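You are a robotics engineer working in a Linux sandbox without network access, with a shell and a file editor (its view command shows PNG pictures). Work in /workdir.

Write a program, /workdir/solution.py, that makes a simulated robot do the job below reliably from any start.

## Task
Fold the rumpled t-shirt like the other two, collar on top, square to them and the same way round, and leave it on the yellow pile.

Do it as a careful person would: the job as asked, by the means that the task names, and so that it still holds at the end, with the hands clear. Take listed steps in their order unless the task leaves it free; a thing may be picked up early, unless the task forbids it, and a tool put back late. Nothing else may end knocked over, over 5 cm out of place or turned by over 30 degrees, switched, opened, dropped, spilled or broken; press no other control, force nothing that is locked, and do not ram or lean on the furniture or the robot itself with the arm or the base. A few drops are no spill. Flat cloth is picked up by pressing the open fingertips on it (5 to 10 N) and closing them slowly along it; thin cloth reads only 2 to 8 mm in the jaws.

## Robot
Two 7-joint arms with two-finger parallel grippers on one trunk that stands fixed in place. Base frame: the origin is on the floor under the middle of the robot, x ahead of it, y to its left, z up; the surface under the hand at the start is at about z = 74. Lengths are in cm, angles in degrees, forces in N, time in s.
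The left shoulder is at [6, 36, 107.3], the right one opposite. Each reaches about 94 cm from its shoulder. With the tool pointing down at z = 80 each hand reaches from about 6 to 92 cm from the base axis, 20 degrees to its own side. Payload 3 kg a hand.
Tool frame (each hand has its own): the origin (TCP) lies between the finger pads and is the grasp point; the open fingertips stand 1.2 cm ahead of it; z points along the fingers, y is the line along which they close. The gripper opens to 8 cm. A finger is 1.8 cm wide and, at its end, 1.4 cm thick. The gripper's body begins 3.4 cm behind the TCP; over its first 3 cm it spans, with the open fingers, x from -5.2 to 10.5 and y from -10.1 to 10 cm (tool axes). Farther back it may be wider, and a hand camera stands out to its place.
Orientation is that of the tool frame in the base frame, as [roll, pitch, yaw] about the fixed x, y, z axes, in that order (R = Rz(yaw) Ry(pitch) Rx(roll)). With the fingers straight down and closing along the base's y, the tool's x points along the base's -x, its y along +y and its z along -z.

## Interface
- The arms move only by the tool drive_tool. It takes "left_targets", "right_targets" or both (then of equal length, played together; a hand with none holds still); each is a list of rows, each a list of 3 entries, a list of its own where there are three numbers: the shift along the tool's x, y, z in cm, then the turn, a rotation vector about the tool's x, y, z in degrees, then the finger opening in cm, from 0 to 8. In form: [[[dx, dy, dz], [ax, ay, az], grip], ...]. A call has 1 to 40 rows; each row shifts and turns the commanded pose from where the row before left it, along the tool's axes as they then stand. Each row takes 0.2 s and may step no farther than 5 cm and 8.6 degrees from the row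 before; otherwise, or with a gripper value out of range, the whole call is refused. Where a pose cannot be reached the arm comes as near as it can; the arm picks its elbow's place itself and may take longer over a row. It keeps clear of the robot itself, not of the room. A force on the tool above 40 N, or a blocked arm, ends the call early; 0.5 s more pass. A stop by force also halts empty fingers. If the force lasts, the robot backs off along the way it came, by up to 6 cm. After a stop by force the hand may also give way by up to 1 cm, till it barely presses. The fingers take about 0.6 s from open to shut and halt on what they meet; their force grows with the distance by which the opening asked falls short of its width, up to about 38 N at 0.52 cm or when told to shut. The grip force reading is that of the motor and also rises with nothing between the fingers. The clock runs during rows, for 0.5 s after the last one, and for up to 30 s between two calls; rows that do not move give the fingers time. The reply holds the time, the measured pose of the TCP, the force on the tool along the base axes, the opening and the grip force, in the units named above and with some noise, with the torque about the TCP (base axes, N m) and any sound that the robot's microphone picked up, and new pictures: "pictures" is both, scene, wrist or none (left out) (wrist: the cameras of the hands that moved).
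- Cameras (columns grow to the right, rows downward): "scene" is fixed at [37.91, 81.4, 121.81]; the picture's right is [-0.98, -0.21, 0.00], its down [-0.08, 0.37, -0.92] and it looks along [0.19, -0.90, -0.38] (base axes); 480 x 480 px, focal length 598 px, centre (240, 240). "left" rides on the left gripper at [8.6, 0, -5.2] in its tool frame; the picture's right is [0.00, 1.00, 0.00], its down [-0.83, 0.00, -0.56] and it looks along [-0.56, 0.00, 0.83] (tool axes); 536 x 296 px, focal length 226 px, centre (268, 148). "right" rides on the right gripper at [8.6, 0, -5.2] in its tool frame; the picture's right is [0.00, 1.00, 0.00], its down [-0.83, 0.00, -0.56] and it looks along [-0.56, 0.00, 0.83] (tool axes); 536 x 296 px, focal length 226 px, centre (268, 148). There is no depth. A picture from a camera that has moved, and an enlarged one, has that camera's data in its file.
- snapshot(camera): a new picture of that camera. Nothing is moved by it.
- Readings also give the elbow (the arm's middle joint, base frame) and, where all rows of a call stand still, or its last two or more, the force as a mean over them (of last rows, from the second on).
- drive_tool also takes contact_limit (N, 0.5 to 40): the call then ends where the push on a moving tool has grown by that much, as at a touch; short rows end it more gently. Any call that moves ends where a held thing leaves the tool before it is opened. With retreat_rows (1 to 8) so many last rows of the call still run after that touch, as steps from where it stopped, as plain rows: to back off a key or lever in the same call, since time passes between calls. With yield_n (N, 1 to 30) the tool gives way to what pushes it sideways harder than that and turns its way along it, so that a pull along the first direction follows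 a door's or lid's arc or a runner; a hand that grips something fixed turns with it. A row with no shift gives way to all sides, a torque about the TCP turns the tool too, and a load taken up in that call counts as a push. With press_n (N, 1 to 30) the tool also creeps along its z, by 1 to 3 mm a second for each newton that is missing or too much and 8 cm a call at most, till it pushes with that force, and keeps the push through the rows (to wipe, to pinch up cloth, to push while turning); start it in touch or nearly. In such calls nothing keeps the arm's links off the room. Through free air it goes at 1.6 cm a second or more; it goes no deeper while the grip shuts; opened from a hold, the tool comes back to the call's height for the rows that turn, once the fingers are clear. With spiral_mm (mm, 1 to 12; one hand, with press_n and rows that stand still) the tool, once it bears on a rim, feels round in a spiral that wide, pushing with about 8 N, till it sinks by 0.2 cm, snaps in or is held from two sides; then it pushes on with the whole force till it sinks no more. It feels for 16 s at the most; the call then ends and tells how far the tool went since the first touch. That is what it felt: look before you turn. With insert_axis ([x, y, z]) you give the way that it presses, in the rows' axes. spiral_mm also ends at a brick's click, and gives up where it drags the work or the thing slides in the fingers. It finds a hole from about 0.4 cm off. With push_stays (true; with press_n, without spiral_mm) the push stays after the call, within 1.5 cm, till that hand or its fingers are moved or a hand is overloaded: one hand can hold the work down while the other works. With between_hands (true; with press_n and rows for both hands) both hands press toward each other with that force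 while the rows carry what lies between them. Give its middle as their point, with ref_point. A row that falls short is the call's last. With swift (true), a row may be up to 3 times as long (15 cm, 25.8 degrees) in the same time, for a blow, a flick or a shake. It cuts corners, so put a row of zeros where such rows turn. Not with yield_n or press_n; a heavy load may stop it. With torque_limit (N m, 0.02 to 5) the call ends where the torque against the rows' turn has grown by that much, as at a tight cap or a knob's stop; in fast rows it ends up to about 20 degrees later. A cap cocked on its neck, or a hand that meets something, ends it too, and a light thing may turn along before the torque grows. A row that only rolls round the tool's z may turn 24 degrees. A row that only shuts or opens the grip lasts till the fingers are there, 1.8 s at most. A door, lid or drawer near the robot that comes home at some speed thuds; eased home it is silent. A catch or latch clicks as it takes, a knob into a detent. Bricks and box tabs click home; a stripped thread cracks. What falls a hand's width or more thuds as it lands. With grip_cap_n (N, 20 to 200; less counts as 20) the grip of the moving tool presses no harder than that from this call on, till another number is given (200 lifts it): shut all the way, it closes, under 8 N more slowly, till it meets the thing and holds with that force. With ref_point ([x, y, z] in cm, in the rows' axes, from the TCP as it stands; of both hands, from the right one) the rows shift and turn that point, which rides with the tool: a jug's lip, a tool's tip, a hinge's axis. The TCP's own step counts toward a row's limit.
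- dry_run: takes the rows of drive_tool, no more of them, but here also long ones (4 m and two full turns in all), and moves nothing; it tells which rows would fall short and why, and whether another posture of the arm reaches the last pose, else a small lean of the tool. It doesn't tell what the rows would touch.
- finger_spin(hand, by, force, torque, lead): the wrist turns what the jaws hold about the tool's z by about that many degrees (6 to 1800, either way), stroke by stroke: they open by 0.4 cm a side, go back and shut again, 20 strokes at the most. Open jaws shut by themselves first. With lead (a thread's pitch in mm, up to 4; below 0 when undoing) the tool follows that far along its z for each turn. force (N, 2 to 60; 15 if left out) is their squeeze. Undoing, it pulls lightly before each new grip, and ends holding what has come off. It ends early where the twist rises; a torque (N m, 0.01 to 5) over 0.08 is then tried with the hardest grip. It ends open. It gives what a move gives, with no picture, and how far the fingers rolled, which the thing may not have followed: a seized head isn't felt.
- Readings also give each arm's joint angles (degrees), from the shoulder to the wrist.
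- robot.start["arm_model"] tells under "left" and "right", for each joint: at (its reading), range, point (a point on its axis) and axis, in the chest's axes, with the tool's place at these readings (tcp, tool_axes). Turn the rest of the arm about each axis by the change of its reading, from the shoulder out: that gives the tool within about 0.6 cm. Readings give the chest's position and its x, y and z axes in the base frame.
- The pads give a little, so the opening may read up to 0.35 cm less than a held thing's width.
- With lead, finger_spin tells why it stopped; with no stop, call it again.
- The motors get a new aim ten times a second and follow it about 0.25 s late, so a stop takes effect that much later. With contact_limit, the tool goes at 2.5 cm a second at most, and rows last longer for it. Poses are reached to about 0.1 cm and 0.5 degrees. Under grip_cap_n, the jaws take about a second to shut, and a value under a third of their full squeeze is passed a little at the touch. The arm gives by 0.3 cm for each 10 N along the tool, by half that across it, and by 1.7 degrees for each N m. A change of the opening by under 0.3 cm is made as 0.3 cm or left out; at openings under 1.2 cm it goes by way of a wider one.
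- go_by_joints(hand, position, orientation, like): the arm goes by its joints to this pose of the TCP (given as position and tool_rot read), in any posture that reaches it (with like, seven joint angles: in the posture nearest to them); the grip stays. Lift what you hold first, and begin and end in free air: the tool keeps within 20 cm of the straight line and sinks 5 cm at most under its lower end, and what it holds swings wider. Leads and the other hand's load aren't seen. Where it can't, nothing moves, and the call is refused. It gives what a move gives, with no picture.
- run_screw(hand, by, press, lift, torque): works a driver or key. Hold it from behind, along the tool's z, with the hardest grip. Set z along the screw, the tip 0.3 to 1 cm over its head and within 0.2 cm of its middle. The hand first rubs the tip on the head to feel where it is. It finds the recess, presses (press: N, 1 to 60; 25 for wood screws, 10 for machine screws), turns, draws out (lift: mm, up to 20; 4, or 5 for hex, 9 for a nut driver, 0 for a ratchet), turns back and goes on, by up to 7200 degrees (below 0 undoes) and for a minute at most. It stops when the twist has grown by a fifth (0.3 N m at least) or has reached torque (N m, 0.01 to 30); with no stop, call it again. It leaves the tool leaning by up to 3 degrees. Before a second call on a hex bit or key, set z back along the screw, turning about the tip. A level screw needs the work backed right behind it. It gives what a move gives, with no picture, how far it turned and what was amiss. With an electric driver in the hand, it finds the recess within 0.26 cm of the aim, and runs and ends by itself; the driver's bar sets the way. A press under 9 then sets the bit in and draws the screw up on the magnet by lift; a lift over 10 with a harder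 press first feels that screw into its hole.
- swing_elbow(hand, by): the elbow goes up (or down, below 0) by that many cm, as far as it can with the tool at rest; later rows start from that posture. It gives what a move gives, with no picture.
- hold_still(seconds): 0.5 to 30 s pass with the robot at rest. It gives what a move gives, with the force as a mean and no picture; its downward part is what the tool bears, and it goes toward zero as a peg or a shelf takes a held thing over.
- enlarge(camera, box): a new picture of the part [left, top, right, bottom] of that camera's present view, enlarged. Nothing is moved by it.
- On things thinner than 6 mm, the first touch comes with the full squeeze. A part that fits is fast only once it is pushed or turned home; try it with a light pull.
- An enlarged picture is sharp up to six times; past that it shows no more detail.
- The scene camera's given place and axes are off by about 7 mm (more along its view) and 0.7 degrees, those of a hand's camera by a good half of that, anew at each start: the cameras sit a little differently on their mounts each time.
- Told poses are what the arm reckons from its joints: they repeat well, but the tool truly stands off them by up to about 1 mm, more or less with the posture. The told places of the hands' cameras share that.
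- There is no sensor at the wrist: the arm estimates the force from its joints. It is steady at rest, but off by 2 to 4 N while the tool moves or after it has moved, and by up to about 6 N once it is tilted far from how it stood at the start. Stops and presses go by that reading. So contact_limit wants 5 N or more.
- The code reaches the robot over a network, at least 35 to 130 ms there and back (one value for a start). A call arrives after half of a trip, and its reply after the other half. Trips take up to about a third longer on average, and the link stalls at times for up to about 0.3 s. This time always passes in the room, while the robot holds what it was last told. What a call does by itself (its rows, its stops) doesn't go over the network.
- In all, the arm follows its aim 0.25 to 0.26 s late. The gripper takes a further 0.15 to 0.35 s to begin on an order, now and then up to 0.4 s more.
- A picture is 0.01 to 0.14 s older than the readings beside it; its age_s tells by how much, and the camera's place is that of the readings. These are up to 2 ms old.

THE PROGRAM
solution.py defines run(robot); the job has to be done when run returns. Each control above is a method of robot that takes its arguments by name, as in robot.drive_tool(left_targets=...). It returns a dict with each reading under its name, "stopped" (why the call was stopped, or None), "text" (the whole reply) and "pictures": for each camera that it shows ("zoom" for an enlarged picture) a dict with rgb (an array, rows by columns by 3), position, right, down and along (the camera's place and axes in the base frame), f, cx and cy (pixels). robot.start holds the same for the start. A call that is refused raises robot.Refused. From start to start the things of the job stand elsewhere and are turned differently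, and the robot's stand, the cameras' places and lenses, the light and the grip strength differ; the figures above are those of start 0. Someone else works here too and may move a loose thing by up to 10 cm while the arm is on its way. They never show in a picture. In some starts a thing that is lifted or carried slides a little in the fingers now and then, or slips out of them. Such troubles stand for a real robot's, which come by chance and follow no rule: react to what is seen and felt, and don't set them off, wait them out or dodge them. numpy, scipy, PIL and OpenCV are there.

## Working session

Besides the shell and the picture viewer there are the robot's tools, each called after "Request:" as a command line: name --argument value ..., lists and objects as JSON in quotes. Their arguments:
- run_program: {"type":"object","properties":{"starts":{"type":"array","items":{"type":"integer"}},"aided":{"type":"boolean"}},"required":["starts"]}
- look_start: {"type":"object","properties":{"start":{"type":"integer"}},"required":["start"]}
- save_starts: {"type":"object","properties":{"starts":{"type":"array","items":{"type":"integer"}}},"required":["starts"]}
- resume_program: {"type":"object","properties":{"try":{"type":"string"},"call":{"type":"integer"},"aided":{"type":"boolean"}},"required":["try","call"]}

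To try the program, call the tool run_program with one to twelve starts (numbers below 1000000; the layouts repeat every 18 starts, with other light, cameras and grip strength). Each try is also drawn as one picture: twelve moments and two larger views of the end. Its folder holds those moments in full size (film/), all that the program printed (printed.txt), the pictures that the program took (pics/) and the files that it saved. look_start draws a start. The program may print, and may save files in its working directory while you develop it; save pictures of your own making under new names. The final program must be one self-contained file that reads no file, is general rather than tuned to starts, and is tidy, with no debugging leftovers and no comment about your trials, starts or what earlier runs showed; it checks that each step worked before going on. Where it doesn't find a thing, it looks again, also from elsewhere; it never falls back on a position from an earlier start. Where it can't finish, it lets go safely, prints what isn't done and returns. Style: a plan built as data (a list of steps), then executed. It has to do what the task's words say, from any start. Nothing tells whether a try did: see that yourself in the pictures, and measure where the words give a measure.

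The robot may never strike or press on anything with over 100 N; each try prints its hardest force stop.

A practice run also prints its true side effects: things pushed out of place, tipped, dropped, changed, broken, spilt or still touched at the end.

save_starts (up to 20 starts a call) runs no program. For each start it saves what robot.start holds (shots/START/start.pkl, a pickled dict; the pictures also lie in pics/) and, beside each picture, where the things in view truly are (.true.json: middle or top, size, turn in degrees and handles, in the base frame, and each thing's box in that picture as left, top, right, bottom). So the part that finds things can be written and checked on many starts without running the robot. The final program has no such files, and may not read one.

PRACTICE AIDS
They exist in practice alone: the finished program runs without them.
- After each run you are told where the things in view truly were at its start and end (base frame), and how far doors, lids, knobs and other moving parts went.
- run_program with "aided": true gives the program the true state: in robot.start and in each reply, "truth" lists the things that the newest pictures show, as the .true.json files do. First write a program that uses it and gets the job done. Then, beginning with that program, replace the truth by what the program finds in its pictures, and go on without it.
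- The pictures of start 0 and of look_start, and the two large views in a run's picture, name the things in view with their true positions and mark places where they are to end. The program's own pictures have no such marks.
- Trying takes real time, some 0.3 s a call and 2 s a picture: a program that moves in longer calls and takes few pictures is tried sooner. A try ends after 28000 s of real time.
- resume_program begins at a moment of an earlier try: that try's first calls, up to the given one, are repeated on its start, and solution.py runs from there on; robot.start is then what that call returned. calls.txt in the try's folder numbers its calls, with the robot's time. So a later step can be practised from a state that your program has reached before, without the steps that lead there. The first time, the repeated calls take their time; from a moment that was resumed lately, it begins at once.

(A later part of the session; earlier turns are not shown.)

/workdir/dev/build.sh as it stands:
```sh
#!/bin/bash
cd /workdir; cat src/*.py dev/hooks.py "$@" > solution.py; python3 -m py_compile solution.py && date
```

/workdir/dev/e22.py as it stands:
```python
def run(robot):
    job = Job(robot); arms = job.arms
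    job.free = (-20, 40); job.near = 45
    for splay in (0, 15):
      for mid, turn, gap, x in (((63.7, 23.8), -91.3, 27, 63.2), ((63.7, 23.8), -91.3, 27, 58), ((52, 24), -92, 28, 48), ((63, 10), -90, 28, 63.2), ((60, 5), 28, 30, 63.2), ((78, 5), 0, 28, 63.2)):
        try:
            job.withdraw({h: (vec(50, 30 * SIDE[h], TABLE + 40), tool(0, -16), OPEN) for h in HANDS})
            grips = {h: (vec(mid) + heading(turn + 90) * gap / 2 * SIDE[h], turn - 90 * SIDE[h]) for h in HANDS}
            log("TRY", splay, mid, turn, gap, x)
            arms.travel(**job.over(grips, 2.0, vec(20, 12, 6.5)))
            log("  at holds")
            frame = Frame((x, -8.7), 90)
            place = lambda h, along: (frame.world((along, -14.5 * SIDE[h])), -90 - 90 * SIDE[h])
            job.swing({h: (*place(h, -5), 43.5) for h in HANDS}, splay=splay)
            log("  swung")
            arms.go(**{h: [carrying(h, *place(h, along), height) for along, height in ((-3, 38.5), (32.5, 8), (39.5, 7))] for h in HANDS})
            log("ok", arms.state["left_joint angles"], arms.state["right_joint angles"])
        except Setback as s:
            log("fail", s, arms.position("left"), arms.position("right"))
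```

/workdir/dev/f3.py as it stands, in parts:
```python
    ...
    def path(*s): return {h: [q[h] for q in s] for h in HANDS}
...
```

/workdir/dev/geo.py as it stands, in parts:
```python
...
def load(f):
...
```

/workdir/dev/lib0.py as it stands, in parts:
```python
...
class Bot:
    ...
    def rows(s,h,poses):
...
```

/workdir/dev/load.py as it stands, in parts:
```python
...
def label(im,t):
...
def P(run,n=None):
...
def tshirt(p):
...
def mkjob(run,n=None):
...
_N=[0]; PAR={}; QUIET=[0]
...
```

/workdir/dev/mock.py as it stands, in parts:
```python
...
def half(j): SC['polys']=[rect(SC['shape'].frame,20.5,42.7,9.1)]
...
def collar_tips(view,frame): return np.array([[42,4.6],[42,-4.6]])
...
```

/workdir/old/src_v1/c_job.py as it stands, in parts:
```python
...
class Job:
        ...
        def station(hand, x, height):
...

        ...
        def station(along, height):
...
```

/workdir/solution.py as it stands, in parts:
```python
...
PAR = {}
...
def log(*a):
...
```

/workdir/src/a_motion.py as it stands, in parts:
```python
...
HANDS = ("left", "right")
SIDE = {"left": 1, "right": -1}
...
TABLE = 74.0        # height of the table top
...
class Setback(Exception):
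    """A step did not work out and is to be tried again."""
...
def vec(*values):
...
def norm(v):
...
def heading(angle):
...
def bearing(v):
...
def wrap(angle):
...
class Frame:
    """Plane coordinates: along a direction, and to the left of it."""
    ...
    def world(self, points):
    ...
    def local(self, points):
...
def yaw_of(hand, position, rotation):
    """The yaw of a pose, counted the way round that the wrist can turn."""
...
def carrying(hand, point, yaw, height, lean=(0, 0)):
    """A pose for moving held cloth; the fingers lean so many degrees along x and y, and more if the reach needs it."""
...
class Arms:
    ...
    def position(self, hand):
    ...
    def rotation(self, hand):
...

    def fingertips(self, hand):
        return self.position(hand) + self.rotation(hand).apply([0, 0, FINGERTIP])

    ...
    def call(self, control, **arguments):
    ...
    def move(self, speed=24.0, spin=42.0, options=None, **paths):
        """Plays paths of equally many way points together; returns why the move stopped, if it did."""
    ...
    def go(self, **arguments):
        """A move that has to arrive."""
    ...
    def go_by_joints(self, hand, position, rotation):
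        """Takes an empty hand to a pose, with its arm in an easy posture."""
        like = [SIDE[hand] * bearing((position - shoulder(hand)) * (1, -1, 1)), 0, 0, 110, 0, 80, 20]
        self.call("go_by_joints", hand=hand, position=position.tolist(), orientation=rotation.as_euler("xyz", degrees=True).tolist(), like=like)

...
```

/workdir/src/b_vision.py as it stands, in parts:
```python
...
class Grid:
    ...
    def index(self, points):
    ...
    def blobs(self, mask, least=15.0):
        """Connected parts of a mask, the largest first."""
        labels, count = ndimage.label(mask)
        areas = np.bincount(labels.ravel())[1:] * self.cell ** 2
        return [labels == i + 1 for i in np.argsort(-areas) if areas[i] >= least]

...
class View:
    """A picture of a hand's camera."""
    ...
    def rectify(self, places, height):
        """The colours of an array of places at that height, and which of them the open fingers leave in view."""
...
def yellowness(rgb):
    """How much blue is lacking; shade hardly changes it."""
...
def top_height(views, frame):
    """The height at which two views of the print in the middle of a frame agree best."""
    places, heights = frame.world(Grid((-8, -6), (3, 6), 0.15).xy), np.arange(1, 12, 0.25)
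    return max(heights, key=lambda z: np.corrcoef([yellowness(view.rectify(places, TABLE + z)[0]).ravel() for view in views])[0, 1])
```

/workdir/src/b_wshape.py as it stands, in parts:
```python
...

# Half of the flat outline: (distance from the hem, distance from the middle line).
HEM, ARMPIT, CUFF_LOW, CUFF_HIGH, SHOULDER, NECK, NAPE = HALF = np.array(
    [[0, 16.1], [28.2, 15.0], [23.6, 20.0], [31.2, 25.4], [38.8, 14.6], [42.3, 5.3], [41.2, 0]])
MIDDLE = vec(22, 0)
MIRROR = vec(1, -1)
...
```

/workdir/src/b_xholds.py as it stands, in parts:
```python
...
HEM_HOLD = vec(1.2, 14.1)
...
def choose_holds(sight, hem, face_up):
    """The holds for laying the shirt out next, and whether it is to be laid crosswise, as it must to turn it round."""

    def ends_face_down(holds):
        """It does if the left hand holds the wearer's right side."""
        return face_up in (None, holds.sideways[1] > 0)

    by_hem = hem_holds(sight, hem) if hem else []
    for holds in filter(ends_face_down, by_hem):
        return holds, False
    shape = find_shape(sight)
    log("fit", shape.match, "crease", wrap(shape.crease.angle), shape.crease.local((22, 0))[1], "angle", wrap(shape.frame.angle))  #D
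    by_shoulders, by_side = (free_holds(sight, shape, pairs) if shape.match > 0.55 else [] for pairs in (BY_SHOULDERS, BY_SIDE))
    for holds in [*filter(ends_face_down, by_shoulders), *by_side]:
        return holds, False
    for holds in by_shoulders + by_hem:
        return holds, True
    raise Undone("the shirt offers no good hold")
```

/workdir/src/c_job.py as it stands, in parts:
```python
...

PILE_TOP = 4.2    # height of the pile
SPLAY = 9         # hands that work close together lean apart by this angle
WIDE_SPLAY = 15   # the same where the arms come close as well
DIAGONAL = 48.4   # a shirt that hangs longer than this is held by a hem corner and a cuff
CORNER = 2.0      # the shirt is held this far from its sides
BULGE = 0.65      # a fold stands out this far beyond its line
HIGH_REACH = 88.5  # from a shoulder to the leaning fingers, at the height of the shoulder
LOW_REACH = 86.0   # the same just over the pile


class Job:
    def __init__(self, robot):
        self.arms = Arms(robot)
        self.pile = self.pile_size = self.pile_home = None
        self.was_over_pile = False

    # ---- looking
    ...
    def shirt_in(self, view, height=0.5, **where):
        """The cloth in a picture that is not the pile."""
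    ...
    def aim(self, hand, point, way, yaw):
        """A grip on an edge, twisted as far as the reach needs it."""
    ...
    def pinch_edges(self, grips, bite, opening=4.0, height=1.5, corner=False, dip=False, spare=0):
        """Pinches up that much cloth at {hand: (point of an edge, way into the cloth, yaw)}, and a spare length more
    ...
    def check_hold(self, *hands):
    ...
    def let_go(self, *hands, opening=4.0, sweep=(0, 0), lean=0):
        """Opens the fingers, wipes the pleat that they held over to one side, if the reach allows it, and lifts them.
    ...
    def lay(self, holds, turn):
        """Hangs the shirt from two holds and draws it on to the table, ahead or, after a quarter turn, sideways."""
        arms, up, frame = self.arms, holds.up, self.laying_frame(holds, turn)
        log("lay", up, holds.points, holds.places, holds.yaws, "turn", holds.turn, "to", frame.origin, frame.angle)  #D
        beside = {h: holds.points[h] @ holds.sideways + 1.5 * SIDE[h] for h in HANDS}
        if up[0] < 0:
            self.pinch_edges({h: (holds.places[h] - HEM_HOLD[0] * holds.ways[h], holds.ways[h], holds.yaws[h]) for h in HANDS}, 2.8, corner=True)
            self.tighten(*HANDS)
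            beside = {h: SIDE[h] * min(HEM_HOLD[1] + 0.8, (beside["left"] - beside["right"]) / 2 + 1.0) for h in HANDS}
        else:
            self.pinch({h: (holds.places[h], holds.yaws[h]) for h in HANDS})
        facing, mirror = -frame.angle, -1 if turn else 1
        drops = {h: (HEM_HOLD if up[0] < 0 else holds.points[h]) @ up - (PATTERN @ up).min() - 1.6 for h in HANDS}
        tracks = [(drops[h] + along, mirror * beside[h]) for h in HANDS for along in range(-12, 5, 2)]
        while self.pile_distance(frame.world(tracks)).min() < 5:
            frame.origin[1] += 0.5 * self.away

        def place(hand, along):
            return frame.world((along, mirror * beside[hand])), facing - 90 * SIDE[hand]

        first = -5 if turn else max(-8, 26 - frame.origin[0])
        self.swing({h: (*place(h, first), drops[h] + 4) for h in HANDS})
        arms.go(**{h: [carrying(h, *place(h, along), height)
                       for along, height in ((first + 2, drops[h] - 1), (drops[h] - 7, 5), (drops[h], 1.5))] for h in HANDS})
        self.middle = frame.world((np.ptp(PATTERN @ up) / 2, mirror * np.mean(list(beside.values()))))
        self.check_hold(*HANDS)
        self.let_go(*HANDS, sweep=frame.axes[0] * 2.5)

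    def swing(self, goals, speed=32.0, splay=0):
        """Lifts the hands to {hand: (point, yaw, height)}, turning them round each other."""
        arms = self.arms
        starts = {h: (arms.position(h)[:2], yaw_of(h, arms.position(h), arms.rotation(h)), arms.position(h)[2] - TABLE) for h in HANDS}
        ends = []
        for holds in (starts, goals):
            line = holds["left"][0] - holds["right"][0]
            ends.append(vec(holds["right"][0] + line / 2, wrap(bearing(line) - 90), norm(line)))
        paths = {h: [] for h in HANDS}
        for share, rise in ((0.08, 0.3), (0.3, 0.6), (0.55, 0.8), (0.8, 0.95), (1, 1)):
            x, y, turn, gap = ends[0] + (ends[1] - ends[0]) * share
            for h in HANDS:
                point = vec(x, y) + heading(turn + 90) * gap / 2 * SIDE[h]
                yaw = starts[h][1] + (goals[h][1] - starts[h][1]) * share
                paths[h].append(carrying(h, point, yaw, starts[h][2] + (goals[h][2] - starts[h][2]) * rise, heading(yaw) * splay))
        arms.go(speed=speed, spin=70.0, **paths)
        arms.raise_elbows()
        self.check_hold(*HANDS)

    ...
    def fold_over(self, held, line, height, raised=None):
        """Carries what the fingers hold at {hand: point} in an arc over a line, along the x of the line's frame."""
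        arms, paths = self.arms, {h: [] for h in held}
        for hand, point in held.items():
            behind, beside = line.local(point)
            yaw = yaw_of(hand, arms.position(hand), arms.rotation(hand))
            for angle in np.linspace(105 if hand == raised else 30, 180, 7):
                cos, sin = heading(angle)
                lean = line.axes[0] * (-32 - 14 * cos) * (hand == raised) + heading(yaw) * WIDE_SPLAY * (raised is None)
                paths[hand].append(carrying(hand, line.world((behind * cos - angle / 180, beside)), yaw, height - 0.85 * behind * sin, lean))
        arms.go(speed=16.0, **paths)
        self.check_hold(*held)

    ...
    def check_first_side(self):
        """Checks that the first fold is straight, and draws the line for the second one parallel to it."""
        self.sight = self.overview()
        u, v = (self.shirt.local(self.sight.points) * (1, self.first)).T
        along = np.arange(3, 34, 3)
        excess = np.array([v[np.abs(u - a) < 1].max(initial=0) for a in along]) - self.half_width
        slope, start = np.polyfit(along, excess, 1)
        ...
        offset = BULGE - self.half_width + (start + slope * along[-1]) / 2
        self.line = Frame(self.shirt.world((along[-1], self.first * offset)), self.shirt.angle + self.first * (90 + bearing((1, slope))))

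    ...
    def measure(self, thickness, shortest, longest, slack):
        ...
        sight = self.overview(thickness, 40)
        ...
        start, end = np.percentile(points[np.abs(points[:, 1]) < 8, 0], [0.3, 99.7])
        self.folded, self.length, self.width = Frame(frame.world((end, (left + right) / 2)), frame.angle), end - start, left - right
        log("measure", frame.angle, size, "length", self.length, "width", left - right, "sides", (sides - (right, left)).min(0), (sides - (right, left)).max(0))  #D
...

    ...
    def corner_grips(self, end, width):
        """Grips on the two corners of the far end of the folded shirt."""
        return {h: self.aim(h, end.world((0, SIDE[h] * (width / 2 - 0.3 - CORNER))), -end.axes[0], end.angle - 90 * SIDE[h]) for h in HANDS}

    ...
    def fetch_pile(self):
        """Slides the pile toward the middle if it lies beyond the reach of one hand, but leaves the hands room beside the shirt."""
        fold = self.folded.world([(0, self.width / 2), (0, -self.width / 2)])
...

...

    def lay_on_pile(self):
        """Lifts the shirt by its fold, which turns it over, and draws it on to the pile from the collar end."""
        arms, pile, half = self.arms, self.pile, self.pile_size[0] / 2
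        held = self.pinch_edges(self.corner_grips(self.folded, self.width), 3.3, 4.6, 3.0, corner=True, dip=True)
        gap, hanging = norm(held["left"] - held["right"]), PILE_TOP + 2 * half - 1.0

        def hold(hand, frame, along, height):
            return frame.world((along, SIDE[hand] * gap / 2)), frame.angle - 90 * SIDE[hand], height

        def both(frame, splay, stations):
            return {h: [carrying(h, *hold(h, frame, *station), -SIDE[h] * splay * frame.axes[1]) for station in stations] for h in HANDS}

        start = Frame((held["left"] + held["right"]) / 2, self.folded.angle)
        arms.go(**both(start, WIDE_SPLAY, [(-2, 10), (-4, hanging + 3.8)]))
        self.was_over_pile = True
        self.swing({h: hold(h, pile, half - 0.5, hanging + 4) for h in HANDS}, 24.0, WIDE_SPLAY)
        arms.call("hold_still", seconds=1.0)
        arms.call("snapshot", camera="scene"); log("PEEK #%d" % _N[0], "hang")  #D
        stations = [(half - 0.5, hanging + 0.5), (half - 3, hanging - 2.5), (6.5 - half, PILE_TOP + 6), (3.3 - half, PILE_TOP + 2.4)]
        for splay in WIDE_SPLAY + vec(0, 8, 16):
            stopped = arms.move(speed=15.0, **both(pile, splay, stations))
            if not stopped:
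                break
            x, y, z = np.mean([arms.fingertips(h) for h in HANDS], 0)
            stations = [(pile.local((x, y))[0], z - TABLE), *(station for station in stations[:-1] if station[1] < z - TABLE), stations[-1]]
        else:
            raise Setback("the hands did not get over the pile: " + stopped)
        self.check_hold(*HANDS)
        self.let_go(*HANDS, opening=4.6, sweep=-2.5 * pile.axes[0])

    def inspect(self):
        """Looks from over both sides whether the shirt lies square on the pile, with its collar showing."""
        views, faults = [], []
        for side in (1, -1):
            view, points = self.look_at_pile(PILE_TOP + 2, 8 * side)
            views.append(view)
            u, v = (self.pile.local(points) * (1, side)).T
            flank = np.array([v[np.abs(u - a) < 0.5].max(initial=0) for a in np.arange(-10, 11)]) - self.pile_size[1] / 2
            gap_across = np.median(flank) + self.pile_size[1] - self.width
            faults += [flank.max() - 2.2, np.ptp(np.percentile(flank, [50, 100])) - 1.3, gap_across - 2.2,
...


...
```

```bash
cd /workdir && python3 - <<'EOF'
def edit(p,*pairs):
    s=open(p).read()
    for a,b in pairs:
        assert s.count(a)==1,(s.count(a),a)
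        s=s.replace(a,b)
    open(p,'w').write(s)
edit('src/b_xholds.py',("for holds in by_shoulders + by_hem:","for holds in by_hem + by_shoulders:"))
edit('src/c_job.py',
('''        """Lifts the hands to {hand: (point, yaw, height)}, turning them round each other."""''',
 '''        """Lifts the hands to {hand: (point, yaw, height)}, turning them round each other; they keep low till they are in front."""'''),
('''            for h in HANDS:
                point = vec(x, y) + heading(turn + 90) * gap / 2 * SIDE[h]
                yaw = starts[h][1] + (goals[h][1] - starts[h][1]) * share
                paths[h].append(carrying(h, point, yaw, starts[h][2] + (goals[h][2] - starts[h][2]) * rise, heading(yaw) * splay))
''','''            half = heading(turn + 90) * gap / 2
            ceiling = HEADROOM + 2 * max(0, self.near + 37 - x - abs(half[0])) if share < 1 else np.inf
            for h in HANDS:
                yaw = starts[h][1] + (goals[h][1] - starts[h][1]) * share
                height = min(starts[h][2] + (goals[h][2] - starts[h][2]) * rise, ceiling)
                paths[h].append(carrying(h, vec(x, y) + half * SIDE[h], yaw, height, heading(yaw) * splay))
'''),
('''LOW_REACH = 86.0   # the same just over the pile
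''','''LOW_REACH = 86.0   # the same just over the pile
HEADROOM = 29.5   # the fingers rise no higher over the back half of the table
'''))
EOF
sed -i 's/vec(20, 12, 6.5)/vec(20, 12, 8.5)/; s/((63.7, 23.8), -91.3, 27, 58), ((52, 24), -92, 28, 48), /((66, 28), -98, 28, 63.2), /' dev/e22.py; dev/build.sh dev/e22.py
```

```text
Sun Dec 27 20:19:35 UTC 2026
```

Request:
run_program --starts '[177]' --aided true

```text
start 177: the program ran to its end; ended at 196 s after 58 calls; force stops 0; side effects: none; picture: runs/042_start177/film.png
truly, at the start (base frame, cm): yellow pile top [66.1, -33.2, 78.0], turned -99.0 degrees; yellow t-shirt middle [81.4, 20.5, 76.2], its own corners (two of the hem, then the upper outer ends) [[86.7, 22.1, 74.3], [80.9, 20.0, 74.2], [78.9, 27.1, 74.1], [84.2, 8.5, 74.1]], the middle of its top edge [76.3, 17.6, 74.2], 22% lying open; yellow pile middle [65.5, -33.6, 77.1], turned -98.0 degrees; folded yellow t-shirt middle [66.5, -34.0, 75.0], turned -100.0 degrees
truly, at the end (base frame, cm): yellow pile top [66.1, -33.2, 78.0], turned -99.0 degrees; yellow t-shirt middle [81.4, 20.5, 76.2], its own corners (two of the hem, then the upper outer ends) [[86.7, 22.1, 74.3], [80.9, 20.0, 74.2], [78.9, 27.1, 74.1], [84.2, 8.5, 74.1]], the middle of its top edge [76.3, 17.6, 74.2], 22% lying open
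```

```bash
cd /workdir && grep -v "^   hold" runs/042_start177/log.txt | grep -v "arm can: row 1'" | cut -c1-200
```

```text
TRY 0 (63.7, 23.8) -91.30 27 63.20
  at holds
  swung
ok [-33.6, 64.5, 53.6, 80.9, -55.0, 62.5, -150.4] [49.0, 68.4, 17.3, 47.9, -17.5, 65.8, 62.9]
TRY 0 (66, 28) -98 28 63.20
  at holds
   !! #9 ['left hand out of reach, approached as far as the arm can: row 2 (row 2: the arm would meet the other arm; short by 1.3 cm and 0.0 degrees)', 'right hand out of reach, approached as far as t
fail a move did not arrive: out of reach [79.6 23.1 93.8] [51.8 26.8 93.7]
TRY 0 (63, 10) -90 28 63.20
  at holds
  swung
ok [-31.6, 63.1, 50.4, 80.4, -51.4, 60.8, -151.4] [45.3, 69.8, 25.6, 47.9, -26.1, 66.7, 65.8]
TRY 0 (60, 5) 28 30 63.20
  at holds
  swung
ok [-35.4, 68.9, 59.0, 78.9, -61.1, 66.3, -148.9] [46.9, 69.3, 21.9, 47.7, -22.5, 66.3, 64.7]
TRY 0 (78, 5) 0 28 63.20
  at holds
  swung
ok [-32.1, 62.7, 50.6, 81.4, -51.7, 60.4, -150.8] [46.4, 69.4, 23.5, 47.5, -23.8, 67.0, 65.1]
TRY 15 (63.7, 23.8) -91.30 27 63.20
  at holds
  swung
ok [-20.2, 53.4, 31.7, 82.9, -31.8, 52.7, -159.5] [48.2, 68.4, 19.1, 48.4, -19.5, 65.6, 63.7]
TRY 15 (66, 28) -98 28 63.20
  at holds
   !! #38 ['left hand out of reach, approached as far as the arm can: row 2 (row 2: the arm would meet the other arm; short by 0.9 cm and 1.0 degrees)']
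fail a move did not arrive: out of reach [79.9 22.9 94.2] [51.3 26.5 95. ]
TRY 15 (63, 10) -90 28 63.20
  at holds
  swung
ok [-19.3, 53.6, 30.9, 82.0, -31.3, 52.8, -159.8] [50.0, 68.1, 15.2, 48.1, -16.0, 65.5, 62.6]
TRY 15 (60, 5) 28 30 63.20
  at holds
  swung
ok [-20.4, 54.6, 32.9, 81.3, -33.1, 54.0, -158.9] [50.0, 68.2, 15.1, 48.0, -15.5, 65.5, 62.6]
TRY 15 (78, 5) 0 28 63.20
  at holds
  swung
ok [-22.9, 55.4, 35.8, 82.1, -36.1, 53.9, -157.5] [48.8, 67.9, 18.0, 48.9, -18.2, 65.4, 63.3]
```

```bash
cd /workdir && cat > dev/final.sh <<'EOF'
#!/bin/bash
# the final program: src without the debugging lines
cd /workdir
python3 - <<'PY'
import glob,re,ast,collections
parts=[''.join(l for l in open(f) if not l.rstrip().endswith('#D')).strip('\n') for f in sorted(glob.glob('src/*.py'))]
s='\n\n\n'.join(parts)+'\n'; open('solution.py','w').write(s)
for w in r'\blog\( \bpeek\( \bnote\( \bsave\( _N\b PAR\b traceback \bsys\b truth pickle open\('.split():
    for l in s.split('\n'):
        if re.search(w,l) and 'np.log(' not in l: print('LEFT',l)
t=ast.parse(s); used=collections.Counter()
for n in ast.walk(t):
    if isinstance(n,ast.Name) and isinstance(n.ctx,ast.Load): used[n.id]+=1
    if isinstance(n,ast.Attribute) and isinstance(n.ctx,ast.Load): used[n.attr]+=1
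for n in ast.walk(t):
    name=n.name if isinstance(n,(ast.FunctionDef,ast.ClassDef)) else n.id if isinstance(n,ast.Name) and isinstance(n.ctx,ast.Store) else n.attr if isinstance(n,ast.Attribute) and isinstance(n.ctx,ast.Store) else None
    if name and not used[name] and not name.startswith('_'): print('UNUSED',name,n.lineno)
for f in ast.walk(t):
    if isinstance(f,ast.FunctionDef):
        loads={n.id for n in ast.walk(f) if isinstance(n,ast.Name) and isinstance(n.ctx,ast.Load)}
        for v in {n.id for n in ast.walk(f) if isinstance(n,ast.Name) and isinstance(n.ctx,ast.Store)}|{a.arg for a in f.args.args}:
            if v not in loads and v not in('_','self'): print('UNUSED LOCAL',f.name,v)
print(len(s.split('\n')),'lines; longest',max(map(len,s.split('\n'))), 'over 130:',sum(len(l)>130 for l in s.split('\n')))
PY
python3 -m py_compile solution.py && md5sum solution.py && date
EOF
chmod +x dev/final.sh; dev/final.sh; awk 'length>130{print FILENAME": "FNR": "length}' solution.py | head -50 | tr '\n' ' '
```

```text
UNUSED run 1374
UNUSED HEM 450
UNUSED ARMPIT 450
UNUSED CUFF_LOW 450
UNUSED CUFF_HIGH 450
UNUSED SHOULDER 450
UNUSED LOCAL blobs count
1392 lines; longest 145 over 130: 13
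a6f8c43ae8d9c3eaaf0d8f619de0e8e4  solution.py
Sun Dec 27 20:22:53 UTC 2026
solution.py: 241: 144 solution.py: 444: 132 solution.py: 1100: 145 solution.py: 1123: 131 solution.py: 1125: 135 solution.py: 1154: 141 solution.py: 1201: 137 solution.py: 1217: 132 solution.py: 1228: 140 solution.py: 1266: 132 solution.py: 1305: 137 solution.py: 1312: 133 solution.py: 1318: 140 
```

```bash
cd /workdir && cat > dev/t20.py <<'EOF'
# does the line of the two holds on the fold predict the final neck offset?
exec(open('/workdir/dev/load.py').read()); QUIET[0]=1; rows=[]
for run in sys.argv[1:]:
  for d in sorted(glob.glob(f'/workdir/runs/{run}_*'),key=lambda d:int(d.split('start')[1])):
    r=os.path.basename(d); L=open(d+'/log.txt').read()
    for m in re.finditer(r'STEP check how it lies.*?PILE #(\d+).*?PILE #(\d+)',L,re.S):
        pre=L[:m.start()]
        pl=re.findall(r'^pile \[(.*?)\] (\S+) \[(.*?)\]',pre,re.M)[-1]; pile=Frame([float(x) for x in pl[0].split()],float(pl[1]))
        def holds(step):
            seg=pre[pre.rfind('STEP '+step):]; h=re.search(r'hold #\d+ t \S+ l (\[.*?\]) \S+ w(\S+) g(\S+) r (\[.*?\]) \S+ w(\S+) g(\S+)',seg).groups()
            return vec(eval(h[0]))[:2],vec(eval(h[3]))[:2],[float(h[i]) for i in (1,4,2,5)]
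        i=pre.rfind('STEP check the size'); n3=int(re.search(r'SHOW #(\d+)',pre[i:]).group(1)); strip=mkjob(r,n3).folded
        l,rr,w=holds('lay the shirt on the pile'); f=Frame((l+rr)/2,bearing(l-rr)-90); neck=tshirt(P(r,n3))['neck'][:2]
        l0,r0,w0=holds('fold it in half')
        fin=pile.local(tshirt(P(r,int(m.group(2))))['neck'][:2])
        rows.append([f.local(neck)[1],strip.local(neck)[1],strip.local(f.origin)[1],f.angle-strip.angle,bearing(l0-r0)-90-strip.angle,w[0]-w[1],norm(l-rr),fin[1]])
        print(r,np.array(rows[-1]),w)
A=np.array(rows); print(A.std(0)); np.set_printoptions(precision=2); print(np.corrcoef(A.T)[-1]); print('resid',(A[:,-1]-A[:,0]).std(),(A[:,-1]-A[:,1]).std())
X=np.c_[A[:,[1,2,3,5]],np.ones(len(A))]; c=np.linalg.lstsq(X,A[:,-1],rcond=None)[0]; print(c,(X@c-A[:,-1]).std())
EOF
python3 dev/t20.py 036 037 039
```

```text
036_start74 [ 2.1  1.2  0.1  3.2  3.8  0.1 17.   1.5] [0.73, 0.62, 21.7, 8.7]
036_start81 [-1.3 -0.6  0.2 -1.2  2.7 -0.2 16.3 -1.7] [0.62, 0.77, 16.0, 15.5]
036_start82 [-1.3 -1.2 -0.2 -0.8  3.4  0.  15.8 -1.9] [0.75, 0.73, 15.3, 9.2]
036_start85 [-0.   0.2  0.  -0.5 -2.1  0.1 17.1 -0.3] [0.76, 0.69, 19.8, 19.7]
036_start87 [ 1.2 -0.1 -0.2  4.3  1.8 -0.  16.4  2.1] [0.7, 0.74, 26.3, 16.2]
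036_start88 [ 1.9  0.7 -0.2  3.1  3.   0.1 16.6 -0.1] [0.82, 0.71, 12.9, 15.8]
036_start105 [ 1.7  2.   0.1 -0.6  0.7  0.1 15.8  1.6] [0.74, 0.65, 20.8, 20.2]
036_start111 [-1.  -1.3  0.8  3.1  6.   0.1 14.8 -1.1] [0.75, 0.69, 21.2, 18.8]
037_start117 [ 0.2 -0.2  0.2  2.6  4.5  0.1 15.2  0.1] [0.81, 0.73, 14.4, 10.4]
037_start118 [ 1.4  0.4 -0.   3.   1.2 -0.  15.2  1.4] [0.7, 0.74, 18.2, 10.6]
037_start120 [-0.3  0.   0.7  1.   2.8  0.  15.5  0.1] [0.7, 0.7, 14.1, 10.5]
037_start123 [-1.5 -1.   0.1 -1.  -4.  -0.1 14.3 -2. ] [0.59, 0.73, 27.8, 23.6]
037_start128 [-0.1  0.6  0.3 -1.5  3.3  0.  15.8 -0.3] [0.7, 0.7, 27.9, 25.8]
037_start129 [ 0.1  0.8  0.4 -0.8 -5.7 -0.1 15.5 -0.3] [0.61, 0.7, 23.9, 20.3]
037_start143 [ 1.1  1.  -0.   0.2 -5.4  0.  15.3  1.5] [0.78, 0.74, 9.5, 20.1]
037_start147 [ 1.5  1.2  0.2  1.5 -2.2  0.  14.3  0.9] [0.77, 0.74, 10.1, 10.6]
037_start165 [ 1.4  0.8  0.6  3.6  0.6  0.  15.1  1.2] [0.69, 0.66, 20.1, 18.4]
039_start168 [-1.6 -0.9 -0.1 -2.6  2.  -0.1 16.4 -1.7] [0.7, 0.78, 11.8, 18.0]
039_start169 [-2.1 -1.4 -0.4 -3.3  6.2 -0.  16.4 -2.4] [0.66, 0.68, 20.9, 21.6]
039_start169 [-1.4 -2.1 -0.1  2.1  4.1 -0.  16.2 -1.4] [0.71, 0.75, 17.2, 11.7]
039_start170 [-0.1 -1.3 -0.7  1.8 -0.2  0.  14.5  0.7] [0.77, 0.73, 13.4, 15.1]
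039_start173 [ 0.3  0.2  0.2  0.9  3.3 -0.  16.5  0.2] [0.7, 0.73, 15.1, 10.8]
039_start176 [ 2.2  1.5  1.   6.  -0.5  0.2 14.   3.5] [0.95, 0.72, 34.3, 22.3]
039_start177 [-1.1  0.2  0.3 -3.6 -2.9 -0.1 15.1 -1.6] [0.73, 0.78, 18.5, 18.5]
039_start179 [ 1.4  0.2 -0.5  2.7 -1.9  0.1 15.1  1.7] [0.7, 0.55, 21.1, 44.2]
039_start180 [-0.4 -0.5  0.7  2.6 -2.8  0.1 14.6 -1.1] [0.84, 0.73, 12.3, 22.2]
039_start181 [ 0.7 -0.   0.2  2.9  5.4 -0.  15.6 -0.1] [0.68, 0.72, 11.5, 12.2]
039_start194 [-1.5 -0.8 -0.3 -3.2 -6.3 -0.2 16.5 -2.1] [0.47, 0.68, 10.5, 29.9]
039_start195 [ 2.   0.8  0.9  7.6 -5.1  0.1 13.5  3.6] [0.81, 0.67, 18.0, 8.6]
[1.3 1.  0.4 2.7 3.6 0.1 0.9 1.6]
[ 0.91  0.71  0.28  0.77 -0.19  0.66 -0.38  1.  ]
resid 0.6989662055637244 1.148443500377159
[ 0.93 -0.74  0.39  0.5  -0.26] 0.578167998517522
```

```bash
cd /workdir && cat > dev/t21.py <<'EOF'
# which estimate of the neck predicts the final offset best?
exec(open('/workdir/dev/load.py').read()); QUIET[0]=1; rows=[]
def mids(frame,pts,us):
    q=frame.local(pts); return np.array([(u,(q[np.abs(q[:,0]-u)<.5,1].min()+q[np.abs(q[:,0]-u)<.5,1].max())/2) for u in us if (np.abs(q[:,0]-u)<.5).any()])
for run in sys.argv[1:]:
  for d in sorted(glob.glob(f'/workdir/runs/{run}_*'),key=lambda d:int(d.split('start')[1])):
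    r=os.path.basename(d); L=open(d+'/log.txt').read()
    for m in re.finditer(r'STEP check how it lies.*?PILE #(\d+).*?PILE #(\d+)',L,re.S):
        pre=L[:m.start()]
        pl=re.findall(r'^pile \[(.*?)\] (\S+) \[(.*?)\]',pre,re.M)[-1]; pile=Frame([float(x) for x in pl[0].split()],float(pl[1]))
        seg=pre[pre.rfind('STEP lay the shirt on the pile'):]; h=re.search(r'hold #\d+ t \S+ l (\[.*?\]) \S+ w(\S+) g(\S+) r (\[.*?\])',seg).groups()
        l,rr=vec(eval(h[0]))[:2],vec(eval(h[3]))[:2]; f=Frame((l+rr)/2,bearing(l-rr)-90)
        show=lambda step:int(re.search(r'SHOW #(\d+)',pre[pre.rfind('STEP '+step):]).group(1))
        n2,n3=show('check the width'),show('check the size'); j=mkjob(r,n3); strip=j.folded
        s2=j.shirt_in(View(P(r,n2)),.6); s3=j.shirt_in(View(P(r,n3)),1.5)
        fin=pile.local(tshirt(P(r,int(m.group(2))))['neck'][:2])[1]
        lo=strip.local(s2.points)[:,0].min()
        est=[strip.world((-42,0))]
        for us in (np.arange(-2,lo+4,-1.5),np.arange(-20,lo+4,-1)):
            M=mids(strip,s2.points,us); est.append(strip.world((-42,np.polyval(np.polyfit(M[:,0],M[:,1],1),-42))))
        M=mids(strip,s2.points,np.arange(lo+4,lo+12,1)); est.append(strip.world((-42,np.median(M[:,1]))))
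        q=strip.local(s3.points)[:,0]; M=mids(strip,s3.points,np.arange(q.max()-2,q.min()+3,-1)); est.append(strip.world((-42,np.polyval(np.polyfit(M[:,0],M[:,1],1),-42))))
        est.append(j.shirt.world(NAPE))
        back=Frame(strip.origin,strip.angle+180)
        try: tips=collar_tips(s2.view,back); ok=7.5<tips[0,1]-tips[1,1]<11
        except Exception: ok=False
        est.append(back.world(tips.mean(0)) if ok else est[0])
        est.append((est[0]+est[5])/2)
        rows.append([f.local(e)[1] for e in est]+[fin]); print(r,'near %.0f'%j.near,ok,np.array(rows[-1]))
A=np.array(rows); np.set_printoptions(precision=2); print('final sd',A[:,-1].std(),'\nresid sd',(A[:,-1:]-A[:,:-1]).std(0),'\nmean',(A[:,-1:]-A[:,:-1]).mean(0),'\nmax',np.abs(A[:,-1:]-A[:,:-1]).max(0),'\nslope',[round(np.polyfit(a,A[:,-1],1)[0],2) for a in A.T[:-1]])
EOF
python3 dev/t21.py 036 037 039
```

```text
036_start74 near 35 True [1.  1.  1.6 1.2 1.3 2.1 1.9 1.5 1.5]
036_start81 near 40 True [-0.6 -0.8 -0.5 -0.6 -0.4 -0.7 -0.7 -0.7 -1.7]
036_start82 near 30 True [-0.  -0.2 -0.1 -0.1  0.1 -1.1 -0.9 -0.6 -1.9]
036_start85 near 40 True [-0.2 -0.4 -0.4 -0.3 -0.1  0.1  0.6 -0.1 -0.3]
036_start87 near 44 False [1.5 1.5 1.8 1.6 0.8 2.2 1.5 1.8 2.1]
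036_start88 near 30 True [ 1.3  1.4  1.6  1.5  1.2  2.2  2.4  1.7 -0.1]
036_start105 near 45 False [-0.3 -0.4 -0.1 -0.3  0.4  1.1 -0.3  0.4  1.6]
036_start111 near 36 True [ 0.2 -0.   0.1  0.1  0.2 -1.  -0.6 -0.4 -1.1]
037_start117 near 40 True [ 0.6  0.7  0.4  0.5 -0.   0.7  0.5  0.6  0.1]
037_start118 near 30 True [1.  0.9 1.2 1.1 1.3 1.3 1.6 1.2 1.4]
037_start120 near 35 True [-0.4 -0.1 -0.  -0.1 -0.3 -0.2 -0.2 -0.3  0.1]
037_start123 near 46 False [-0.5 -0.9 -0.4 -0.5  0.3 -0.6 -0.5 -0.5 -2. ]
037_start128 near 36 True [-0.7 -0.7 -0.5 -0.6 -0.2 -0.2 -0.4 -0.5 -0.3]
037_start129 near 36 True [-0.7 -0.9 -0.4 -0.6  0.1 -0.6 -0.5 -0.6 -0.3]
037_start143 near 45 False [ 0.1 -0.3 -0.1 -0.  -0.1  0.5  0.1  0.3  1.5]
037_start147 near 35 True [ 0.3 -0.1 -0.1  0.1  0.1  1.1  1.2  0.7  0.9]
037_start165 near 36 False [0.6 0.6 0.8 0.7 0.8 1.1 0.6 0.8 1.2]
039_start168 near 30 True [-0.7 -0.7 -0.4 -0.5 -0.4 -1.2 -1.3 -1.  -1.7]
039_start169 near 35 True [-0.6 -1.2 -1.  -0.9 -0.9 -1.6 -1.7 -1.1 -2.4]
039_start169 near 35 True [ 0.7  1.   1.1  1.   1.1 -0.4 -0.5  0.2 -1.4]
039_start170 near 40 False [1.2 1.  1.4 1.3 1.1 0.9 1.2 1.  0.7]
039_start173 near 45 False [ 0.1 -0.3 -0.4 -0.1  0.6 -0.1  0.1 -0.   0.2]
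039_start176 near 26 True [0.6 0.3 0.5 0.6 1.2 1.3 1.6 1.  3.5]
039_start177 near 46 False [-1.4 -1.9 -1.6 -1.6 -0.5 -0.9 -1.4 -1.1 -1.6]
039_start179 near 45 False [1.3 1.  0.9 1.1 1.4 0.2 1.3 0.7 1.7]
039_start180 near 31 True [ 0.1  0.1 -0.1  0.  -0.3  0.7  0.3  0.4 -1.1]
039_start181 near 30 True [ 0.8  0.8  1.   0.9  1.5  1.2  1.2  1.  -0.1]
039_start194 near 25 True [-0.7 -0.3 -0.6 -0.5 -1.1 -0.7 -0.5 -0.7 -2.1]
039_start195 near 45 False [1.3 1.3 1.3 1.3 1.9 2.  1.3 1.7 3.6]
final sd 1.6094425580396055 
resid sd [1.24 1.29 1.29 1.26 1.21 0.99 1.09 1.07] 
mean [-0.11 -0.   -0.16 -0.14 -0.3  -0.24 -0.19 -0.18] 
max [2.91 3.19 3.02 2.88 2.5  2.3  2.46 2.55] 
slope [np.float64(1.41), np.float64(1.15), np.float64(1.14), np.float64(1.26), np.float64(1.46), np.float64(1.17), np.float64(1.13), np.float64(1.44)]
```

```bash
cd /workdir && python3 - <<'EOF'
def edit(p,*pairs):
    s=open(p).read()
    for a,b in pairs:
        assert s.count(a)==1,(s.count(a),a)
        s=s.replace(a,b)
    open(p,'w').write(s)
s=open('src/c_job.py').read()
a=s.index('    def lay_on_pile(self):'); b=s.index('    def inspect(self):')
s=s[:a]+'''    def lay_on_pile(self):
        """Lifts the shirt by its fold, which turns it over, and draws it on to the pile from the collar end.
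        The hand whose hold is farther from the collar leads the other by as much, so that the collar comes to the middle."""
        arms, pile, half = self.arms, self.pile, self.pile_size[0] / 2
        held = self.pinch_edges(self.corner_grips(self.folded, self.width), 3.3, 4.6, 3.0, corner=True, dip=True)
        middle, hanging = (held["left"] + held["right"]) / 2, PILE_TOP + 2 * half - 1.0
        turn = wrap(bearing(middle - self.shirt.world(NAPE)) - self.folded.angle)
        start = Frame(middle, self.folded.angle + np.clip(turn, -8, 8))
        lead, beside = start.local(held["left"])
        log("lead", lead, "turn", turn, "beside", beside)  #D

        def hold(hand, frame, along, height, slope):
            along, height = vec(along, height) + SIDE[hand] * lead * heading(slope)
            return frame.world((along, SIDE[hand] * beside)), frame.angle - 90 * SIDE[hand], height

        def both(frame, splay, stations):
            return {h: [carrying(h, *hold(h, frame, *station), -SIDE[h] * splay * frame.axes[1]) for station in stations]
                    for h in HANDS}

        arms.go(**both(start, WIDE_SPLAY, [(-2, 10, 45), (-4, hanging + 3.8, 90)]))
        self.was_over_pile = True
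        self.swing({h: hold(h, pile, half - 0.5, hanging + 4, 90) for h in HANDS}, 24.0, WIDE_SPLAY)
        arms.call("hold_still", seconds=1.0)
        arms.call("snapshot", camera="scene"); log("PEEK #%d" % _N[0], "hang")  #D
        stations = [(half - 0.5, hanging + 0.5, 90), (half - 3, hanging - 2.5, 100),
                    (6.5 - half, PILE_TOP + 6, 150), (3.3 - half, PILE_TOP + 2.4, 180)]
        for splay in WIDE_SPLAY + vec(0, 8, 16):
            stopped = arms.move(speed=15.0, **both(pile, splay, stations))
            if not stopped:
                break
            x, y, z = np.mean([arms.fingertips(h) for h in HANDS], 0)
            ahead = [station for station in stations[:-1] if station[1] < z - TABLE] + stations[-1:]
            stations = [(pile.local((x, y))[0], z - TABLE, ahead[0][2])] + ahead
        else:
            raise Setback("the hands did not get over the pile: " + stopped)
        self.check_hold(*HANDS)
        self.let_go(*HANDS, opening=4.6, sweep=-2.5 * pile.axes[0])

'''+s[b:]
open('src/c_job.py','w').write(s)
edit('src/a_motion.py',
('''        self.call("go_by_joints", hand=hand, position=position.tolist(), orientation=rotation.as_euler("xyz", degrees=True).tolist(), like=like)''',
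'''        orientation = rotation.as_euler("xyz", degrees=True).tolist()
        self.call("go_by_joints", hand=hand, position=position.tolist(), orientation=orientation, like=like)'''))
edit('src/b_vision.py',
("        labels, count = ndimage.label(mask)\n","        labels, _ = ndimage.label(mask)\n"),
('''    return max(heights, key=lambda z: np.corrcoef([yellowness(view.rectify(places, TABLE + z)[0]).ravel() for view in views])[0, 1])''',
'''    colours = [[yellowness(view.rectify(places, TABLE + z)[0]).ravel() for view in views] for z in heights]
    return heights[np.argmax([np.corrcoef(pair)[0, 1] for pair in colours])]'''))
edit('src/b_wshape.py',
('''# Half of the flat outline: (distance from the hem, distance from the middle line).
HEM, ARMPIT, CUFF_LOW, CUFF_HIGH, SHOULDER, NECK, NAPE = HALF = np.array(
    [[0, 16.1], [28.2, 15.0], [23.6, 20.0], [31.2, 25.4], [38.8, 14.6], [42.3, 5.3], [41.2, 0]])
''','''# Half of the flat outline, as (distance from the hem, distance from the middle line):
# hem corner, armpit, the two ends of the cuff, shoulder, neck and nape.
HALF = np.array([[0, 16.1], [28.2, 15.0], [23.6, 20.0], [31.2, 25.4], [38.8, 14.6], [42.3, 5.3], [41.2, 0]])
NECK, NAPE = HALF[-2:]
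'''))
edit('src/c_job.py',
('''            self.pinch_edges({h: (holds.places[h] - HEM_HOLD[0] * holds.ways[h], holds.ways[h], holds.yaws[h]) for h in HANDS}, 2.8, corner=True)
''','''            hem = {h: (holds.places[h] - HEM_HOLD[0] * holds.ways[h], holds.ways[h], holds.yaws[h]) for h in HANDS}
            self.pinch_edges(hem, 2.8, corner=True)
'''),
('''        """Lifts the hands to {hand: (point, yaw, height)}, turning them round each other; they keep low till they are in front."""''',
'''        """Lifts the hands to {hand: (point, yaw, height)}, turning them round each other.
        They keep low while they are over the back of the table."""'''),
('''        starts = {h: (arms.position(h)[:2], yaw_of(h, arms.position(h), arms.rotation(h)), arms.position(h)[2] - TABLE) for h in HANDS}''',
'''        starts = {h: (arms.position(h)[:2], arms.yaw(h), arms.position(h)[2] - TABLE) for h in HANDS}'''),
('''            yaw = yaw_of(hand, arms.position(hand), arms.rotation(hand))
''','''            yaw = arms.yaw(hand)
'''),
('''                paths[hand].append(carrying(hand, line.world((behind * cos - angle / 180, beside)), yaw, height - 0.85 * behind * sin, lean))''',
'''                place = line.world((behind * cos - angle / 180, beside))
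                paths[hand].append(carrying(hand, place, yaw, height - 0.85 * behind * sin, lean))'''),
('''        self.line = Frame(self.shirt.world((along[-1], self.first * offset)), self.shirt.angle + self.first * (90 + bearing((1, slope))))''',
'''        angle = self.shirt.angle + self.first * (90 + bearing((1, slope)))
        self.line = Frame(self.shirt.world((along[-1], self.first * offset)), angle)'''),
('''        self.folded, self.length, self.width = Frame(frame.world((end, (left + right) / 2)), frame.angle), end - start, left - right''',
'''        self.folded = Frame(frame.world((end, (left + right) / 2)), frame.angle)
        self.length, self.width = end - start, left - right'''),
('''        return {h: self.aim(h, end.world((0, SIDE[h] * (width / 2 - 0.3 - CORNER))), -end.axes[0], end.angle - 90 * SIDE[h]) for h in HANDS}''',
'''        beside = width / 2 - 0.3 - CORNER
        return {h: self.aim(h, end.world((0, SIDE[h] * beside)), -end.axes[0], end.angle - 90 * SIDE[h]) for h in HANDS}'''),
('''        """Slides the pile toward the middle if it lies beyond the reach of one hand, but leaves the hands room beside the shirt."""''',
'''        """Slides the pile toward the middle if it lies beyond one hand's reach, but leaves the hands room beside the shirt."""'''),
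('''        self.pile = self.pile_size = self.pile_home = None
        self.was_over_pile = False
''','''        self.near = self.right = self.left = None        # edges of the table
        self.pile = self.pile_size = self.collar = None  # frame and size of the pile, and where its collar lies in it
        self.pile_home = None                            # where the pile lay, if it had to be fetched
        self.away = self.free = self.bench = None        # side and span of the free table, and where to fold on it
        self.middle = self.sight = self.shirt = None     # where the shirt is, its last picture, its frame when flat
        self.first = self.half_width = self.line = None  # the side folded first, how far in, the second fold's line
        self.folded = self.length = self.width = None    # far end and size of the folded shirt
        self.was_over_pile = False
'''),
('''PILE_TOP = 4.2    # height of the pile
SPLAY = 9         # hands that work close together lean apart by this angle
WIDE_SPLAY = 15   # the same where the arms come close as well
DIAGONAL = 48.4   # a shirt that hangs longer than this is held by a hem corner and a cuff
CORNER = 2.0      # the shirt is held this far from its sides
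BULGE = 0.65      # a fold stands out this far beyond its line
''','''PILE_TOP = 4.2     # height of the pile
SPLAY = 9          # hands that work close together lean apart by this angle
WIDE_SPLAY = 15    # the same where the arms come close as well
DIAGONAL = 48.4    # a shirt that hangs longer than this is held by a hem corner and a cuff
CORNER = 2.0       # the shirt is held this far from its sides
BULGE = 0.65       # a fold stands out this far beyond its line
'''),
("HEADROOM = 29.5   #","HEADROOM = 29.5    #"),
)
edit('src/a_motion.py',
('''    def fingertips(self, hand):''','''    def yaw(self, hand):
        return yaw_of(hand, self.position(hand), self.rotation(hand))

    def fingertips(self, hand):'''))
EOF
dev/final.sh; for L in 0 1 2 3 4 5 6 7 8 9 10 11 12 13 14 15 16 17; do for par in "" 1; do echo -n "L$L $par: "; Q=1 python3 dev/mock.py $L $par 2>&1 | tr '\n' ' ' | cut -c1-260; echo; done; done
```

```text
UNUSED run 1399
1417 lines; longest 130 over 130: 0
42914131914d138b99a9061bfb8d715c  solution.py
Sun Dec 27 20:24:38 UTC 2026
L0 : The shirt lies folded on the pile. sim time 191 

L0 1: The shirt lies folded on the pile. sim time 171 

L1 : The shirt lies folded on the pile. sim time 171 

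L1 1: The shirt lies folded on the pile. sim time 190 

L2 : The shirt lies folded on the pile. sim time 197 

L2 1: The shirt lies folded on the pile. sim time 178 

L3 : The shirt lies folded on the pile. sim time 189 

L3 1: The shirt lies folded on the pile. sim time 209 

L4 : The shirt lies folded on the pile. sim time 191 

L4 1: The shirt lies folded on the pile. sim time 171 

L5 : The shirt lies folded on the pile. sim time 190 

L5 1: The shirt lies folded on the pile. sim time 170 

L6 : The shirt lies folded on the pile. sim time 172 

L6 1: The shirt lies folded on the pile. sim time 191 

L7 : The shirt lies folded on the pile. sim time 172 

L7 1: The shirt lies folded on the pile. sim time 192 

L8 : The shirt lies folded on the pile. sim time 192 

L8 1: The shirt lies folded on the pile. sim time 172 

L9 : The shirt lies folded on the pile. sim time 207 

L9 1: The shirt lies folded on the pile. sim time 187 

L10 : The shirt lies folded on the pile. sim time 206 

L10 1: The shirt lies folded on the pile. sim time 186 

L11 : The shirt lies folded on the pile. sim time 191 

L11 1: The shirt lies folded on the pile. sim time 171 

L12 : The shirt lies folded on the pile. sim time 190 

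L12 1: The shirt lies folded on the pile. sim time 171 

L13 : The shirt lies folded on the pile. sim time 190 

L13 1: The shirt lies folded on the pile. sim time 171 

L14 : The shirt lies folded on the pile. sim time 190 

L14 1: The shirt lies folded on the pile. sim time 171 

L15 : The shirt lies folded on the pile. sim time 223 

L15 1: The shirt lies folded on the pile. sim time 187 

L16 : The shirt lies folded on the pile. sim time 190 

L16 1: The shirt lies folded on the pile. sim time 170 

L17 : The shirt lies folded on the pile. sim time 187 

L17 1: The shirt lies folded on the pile. sim time 223 
```

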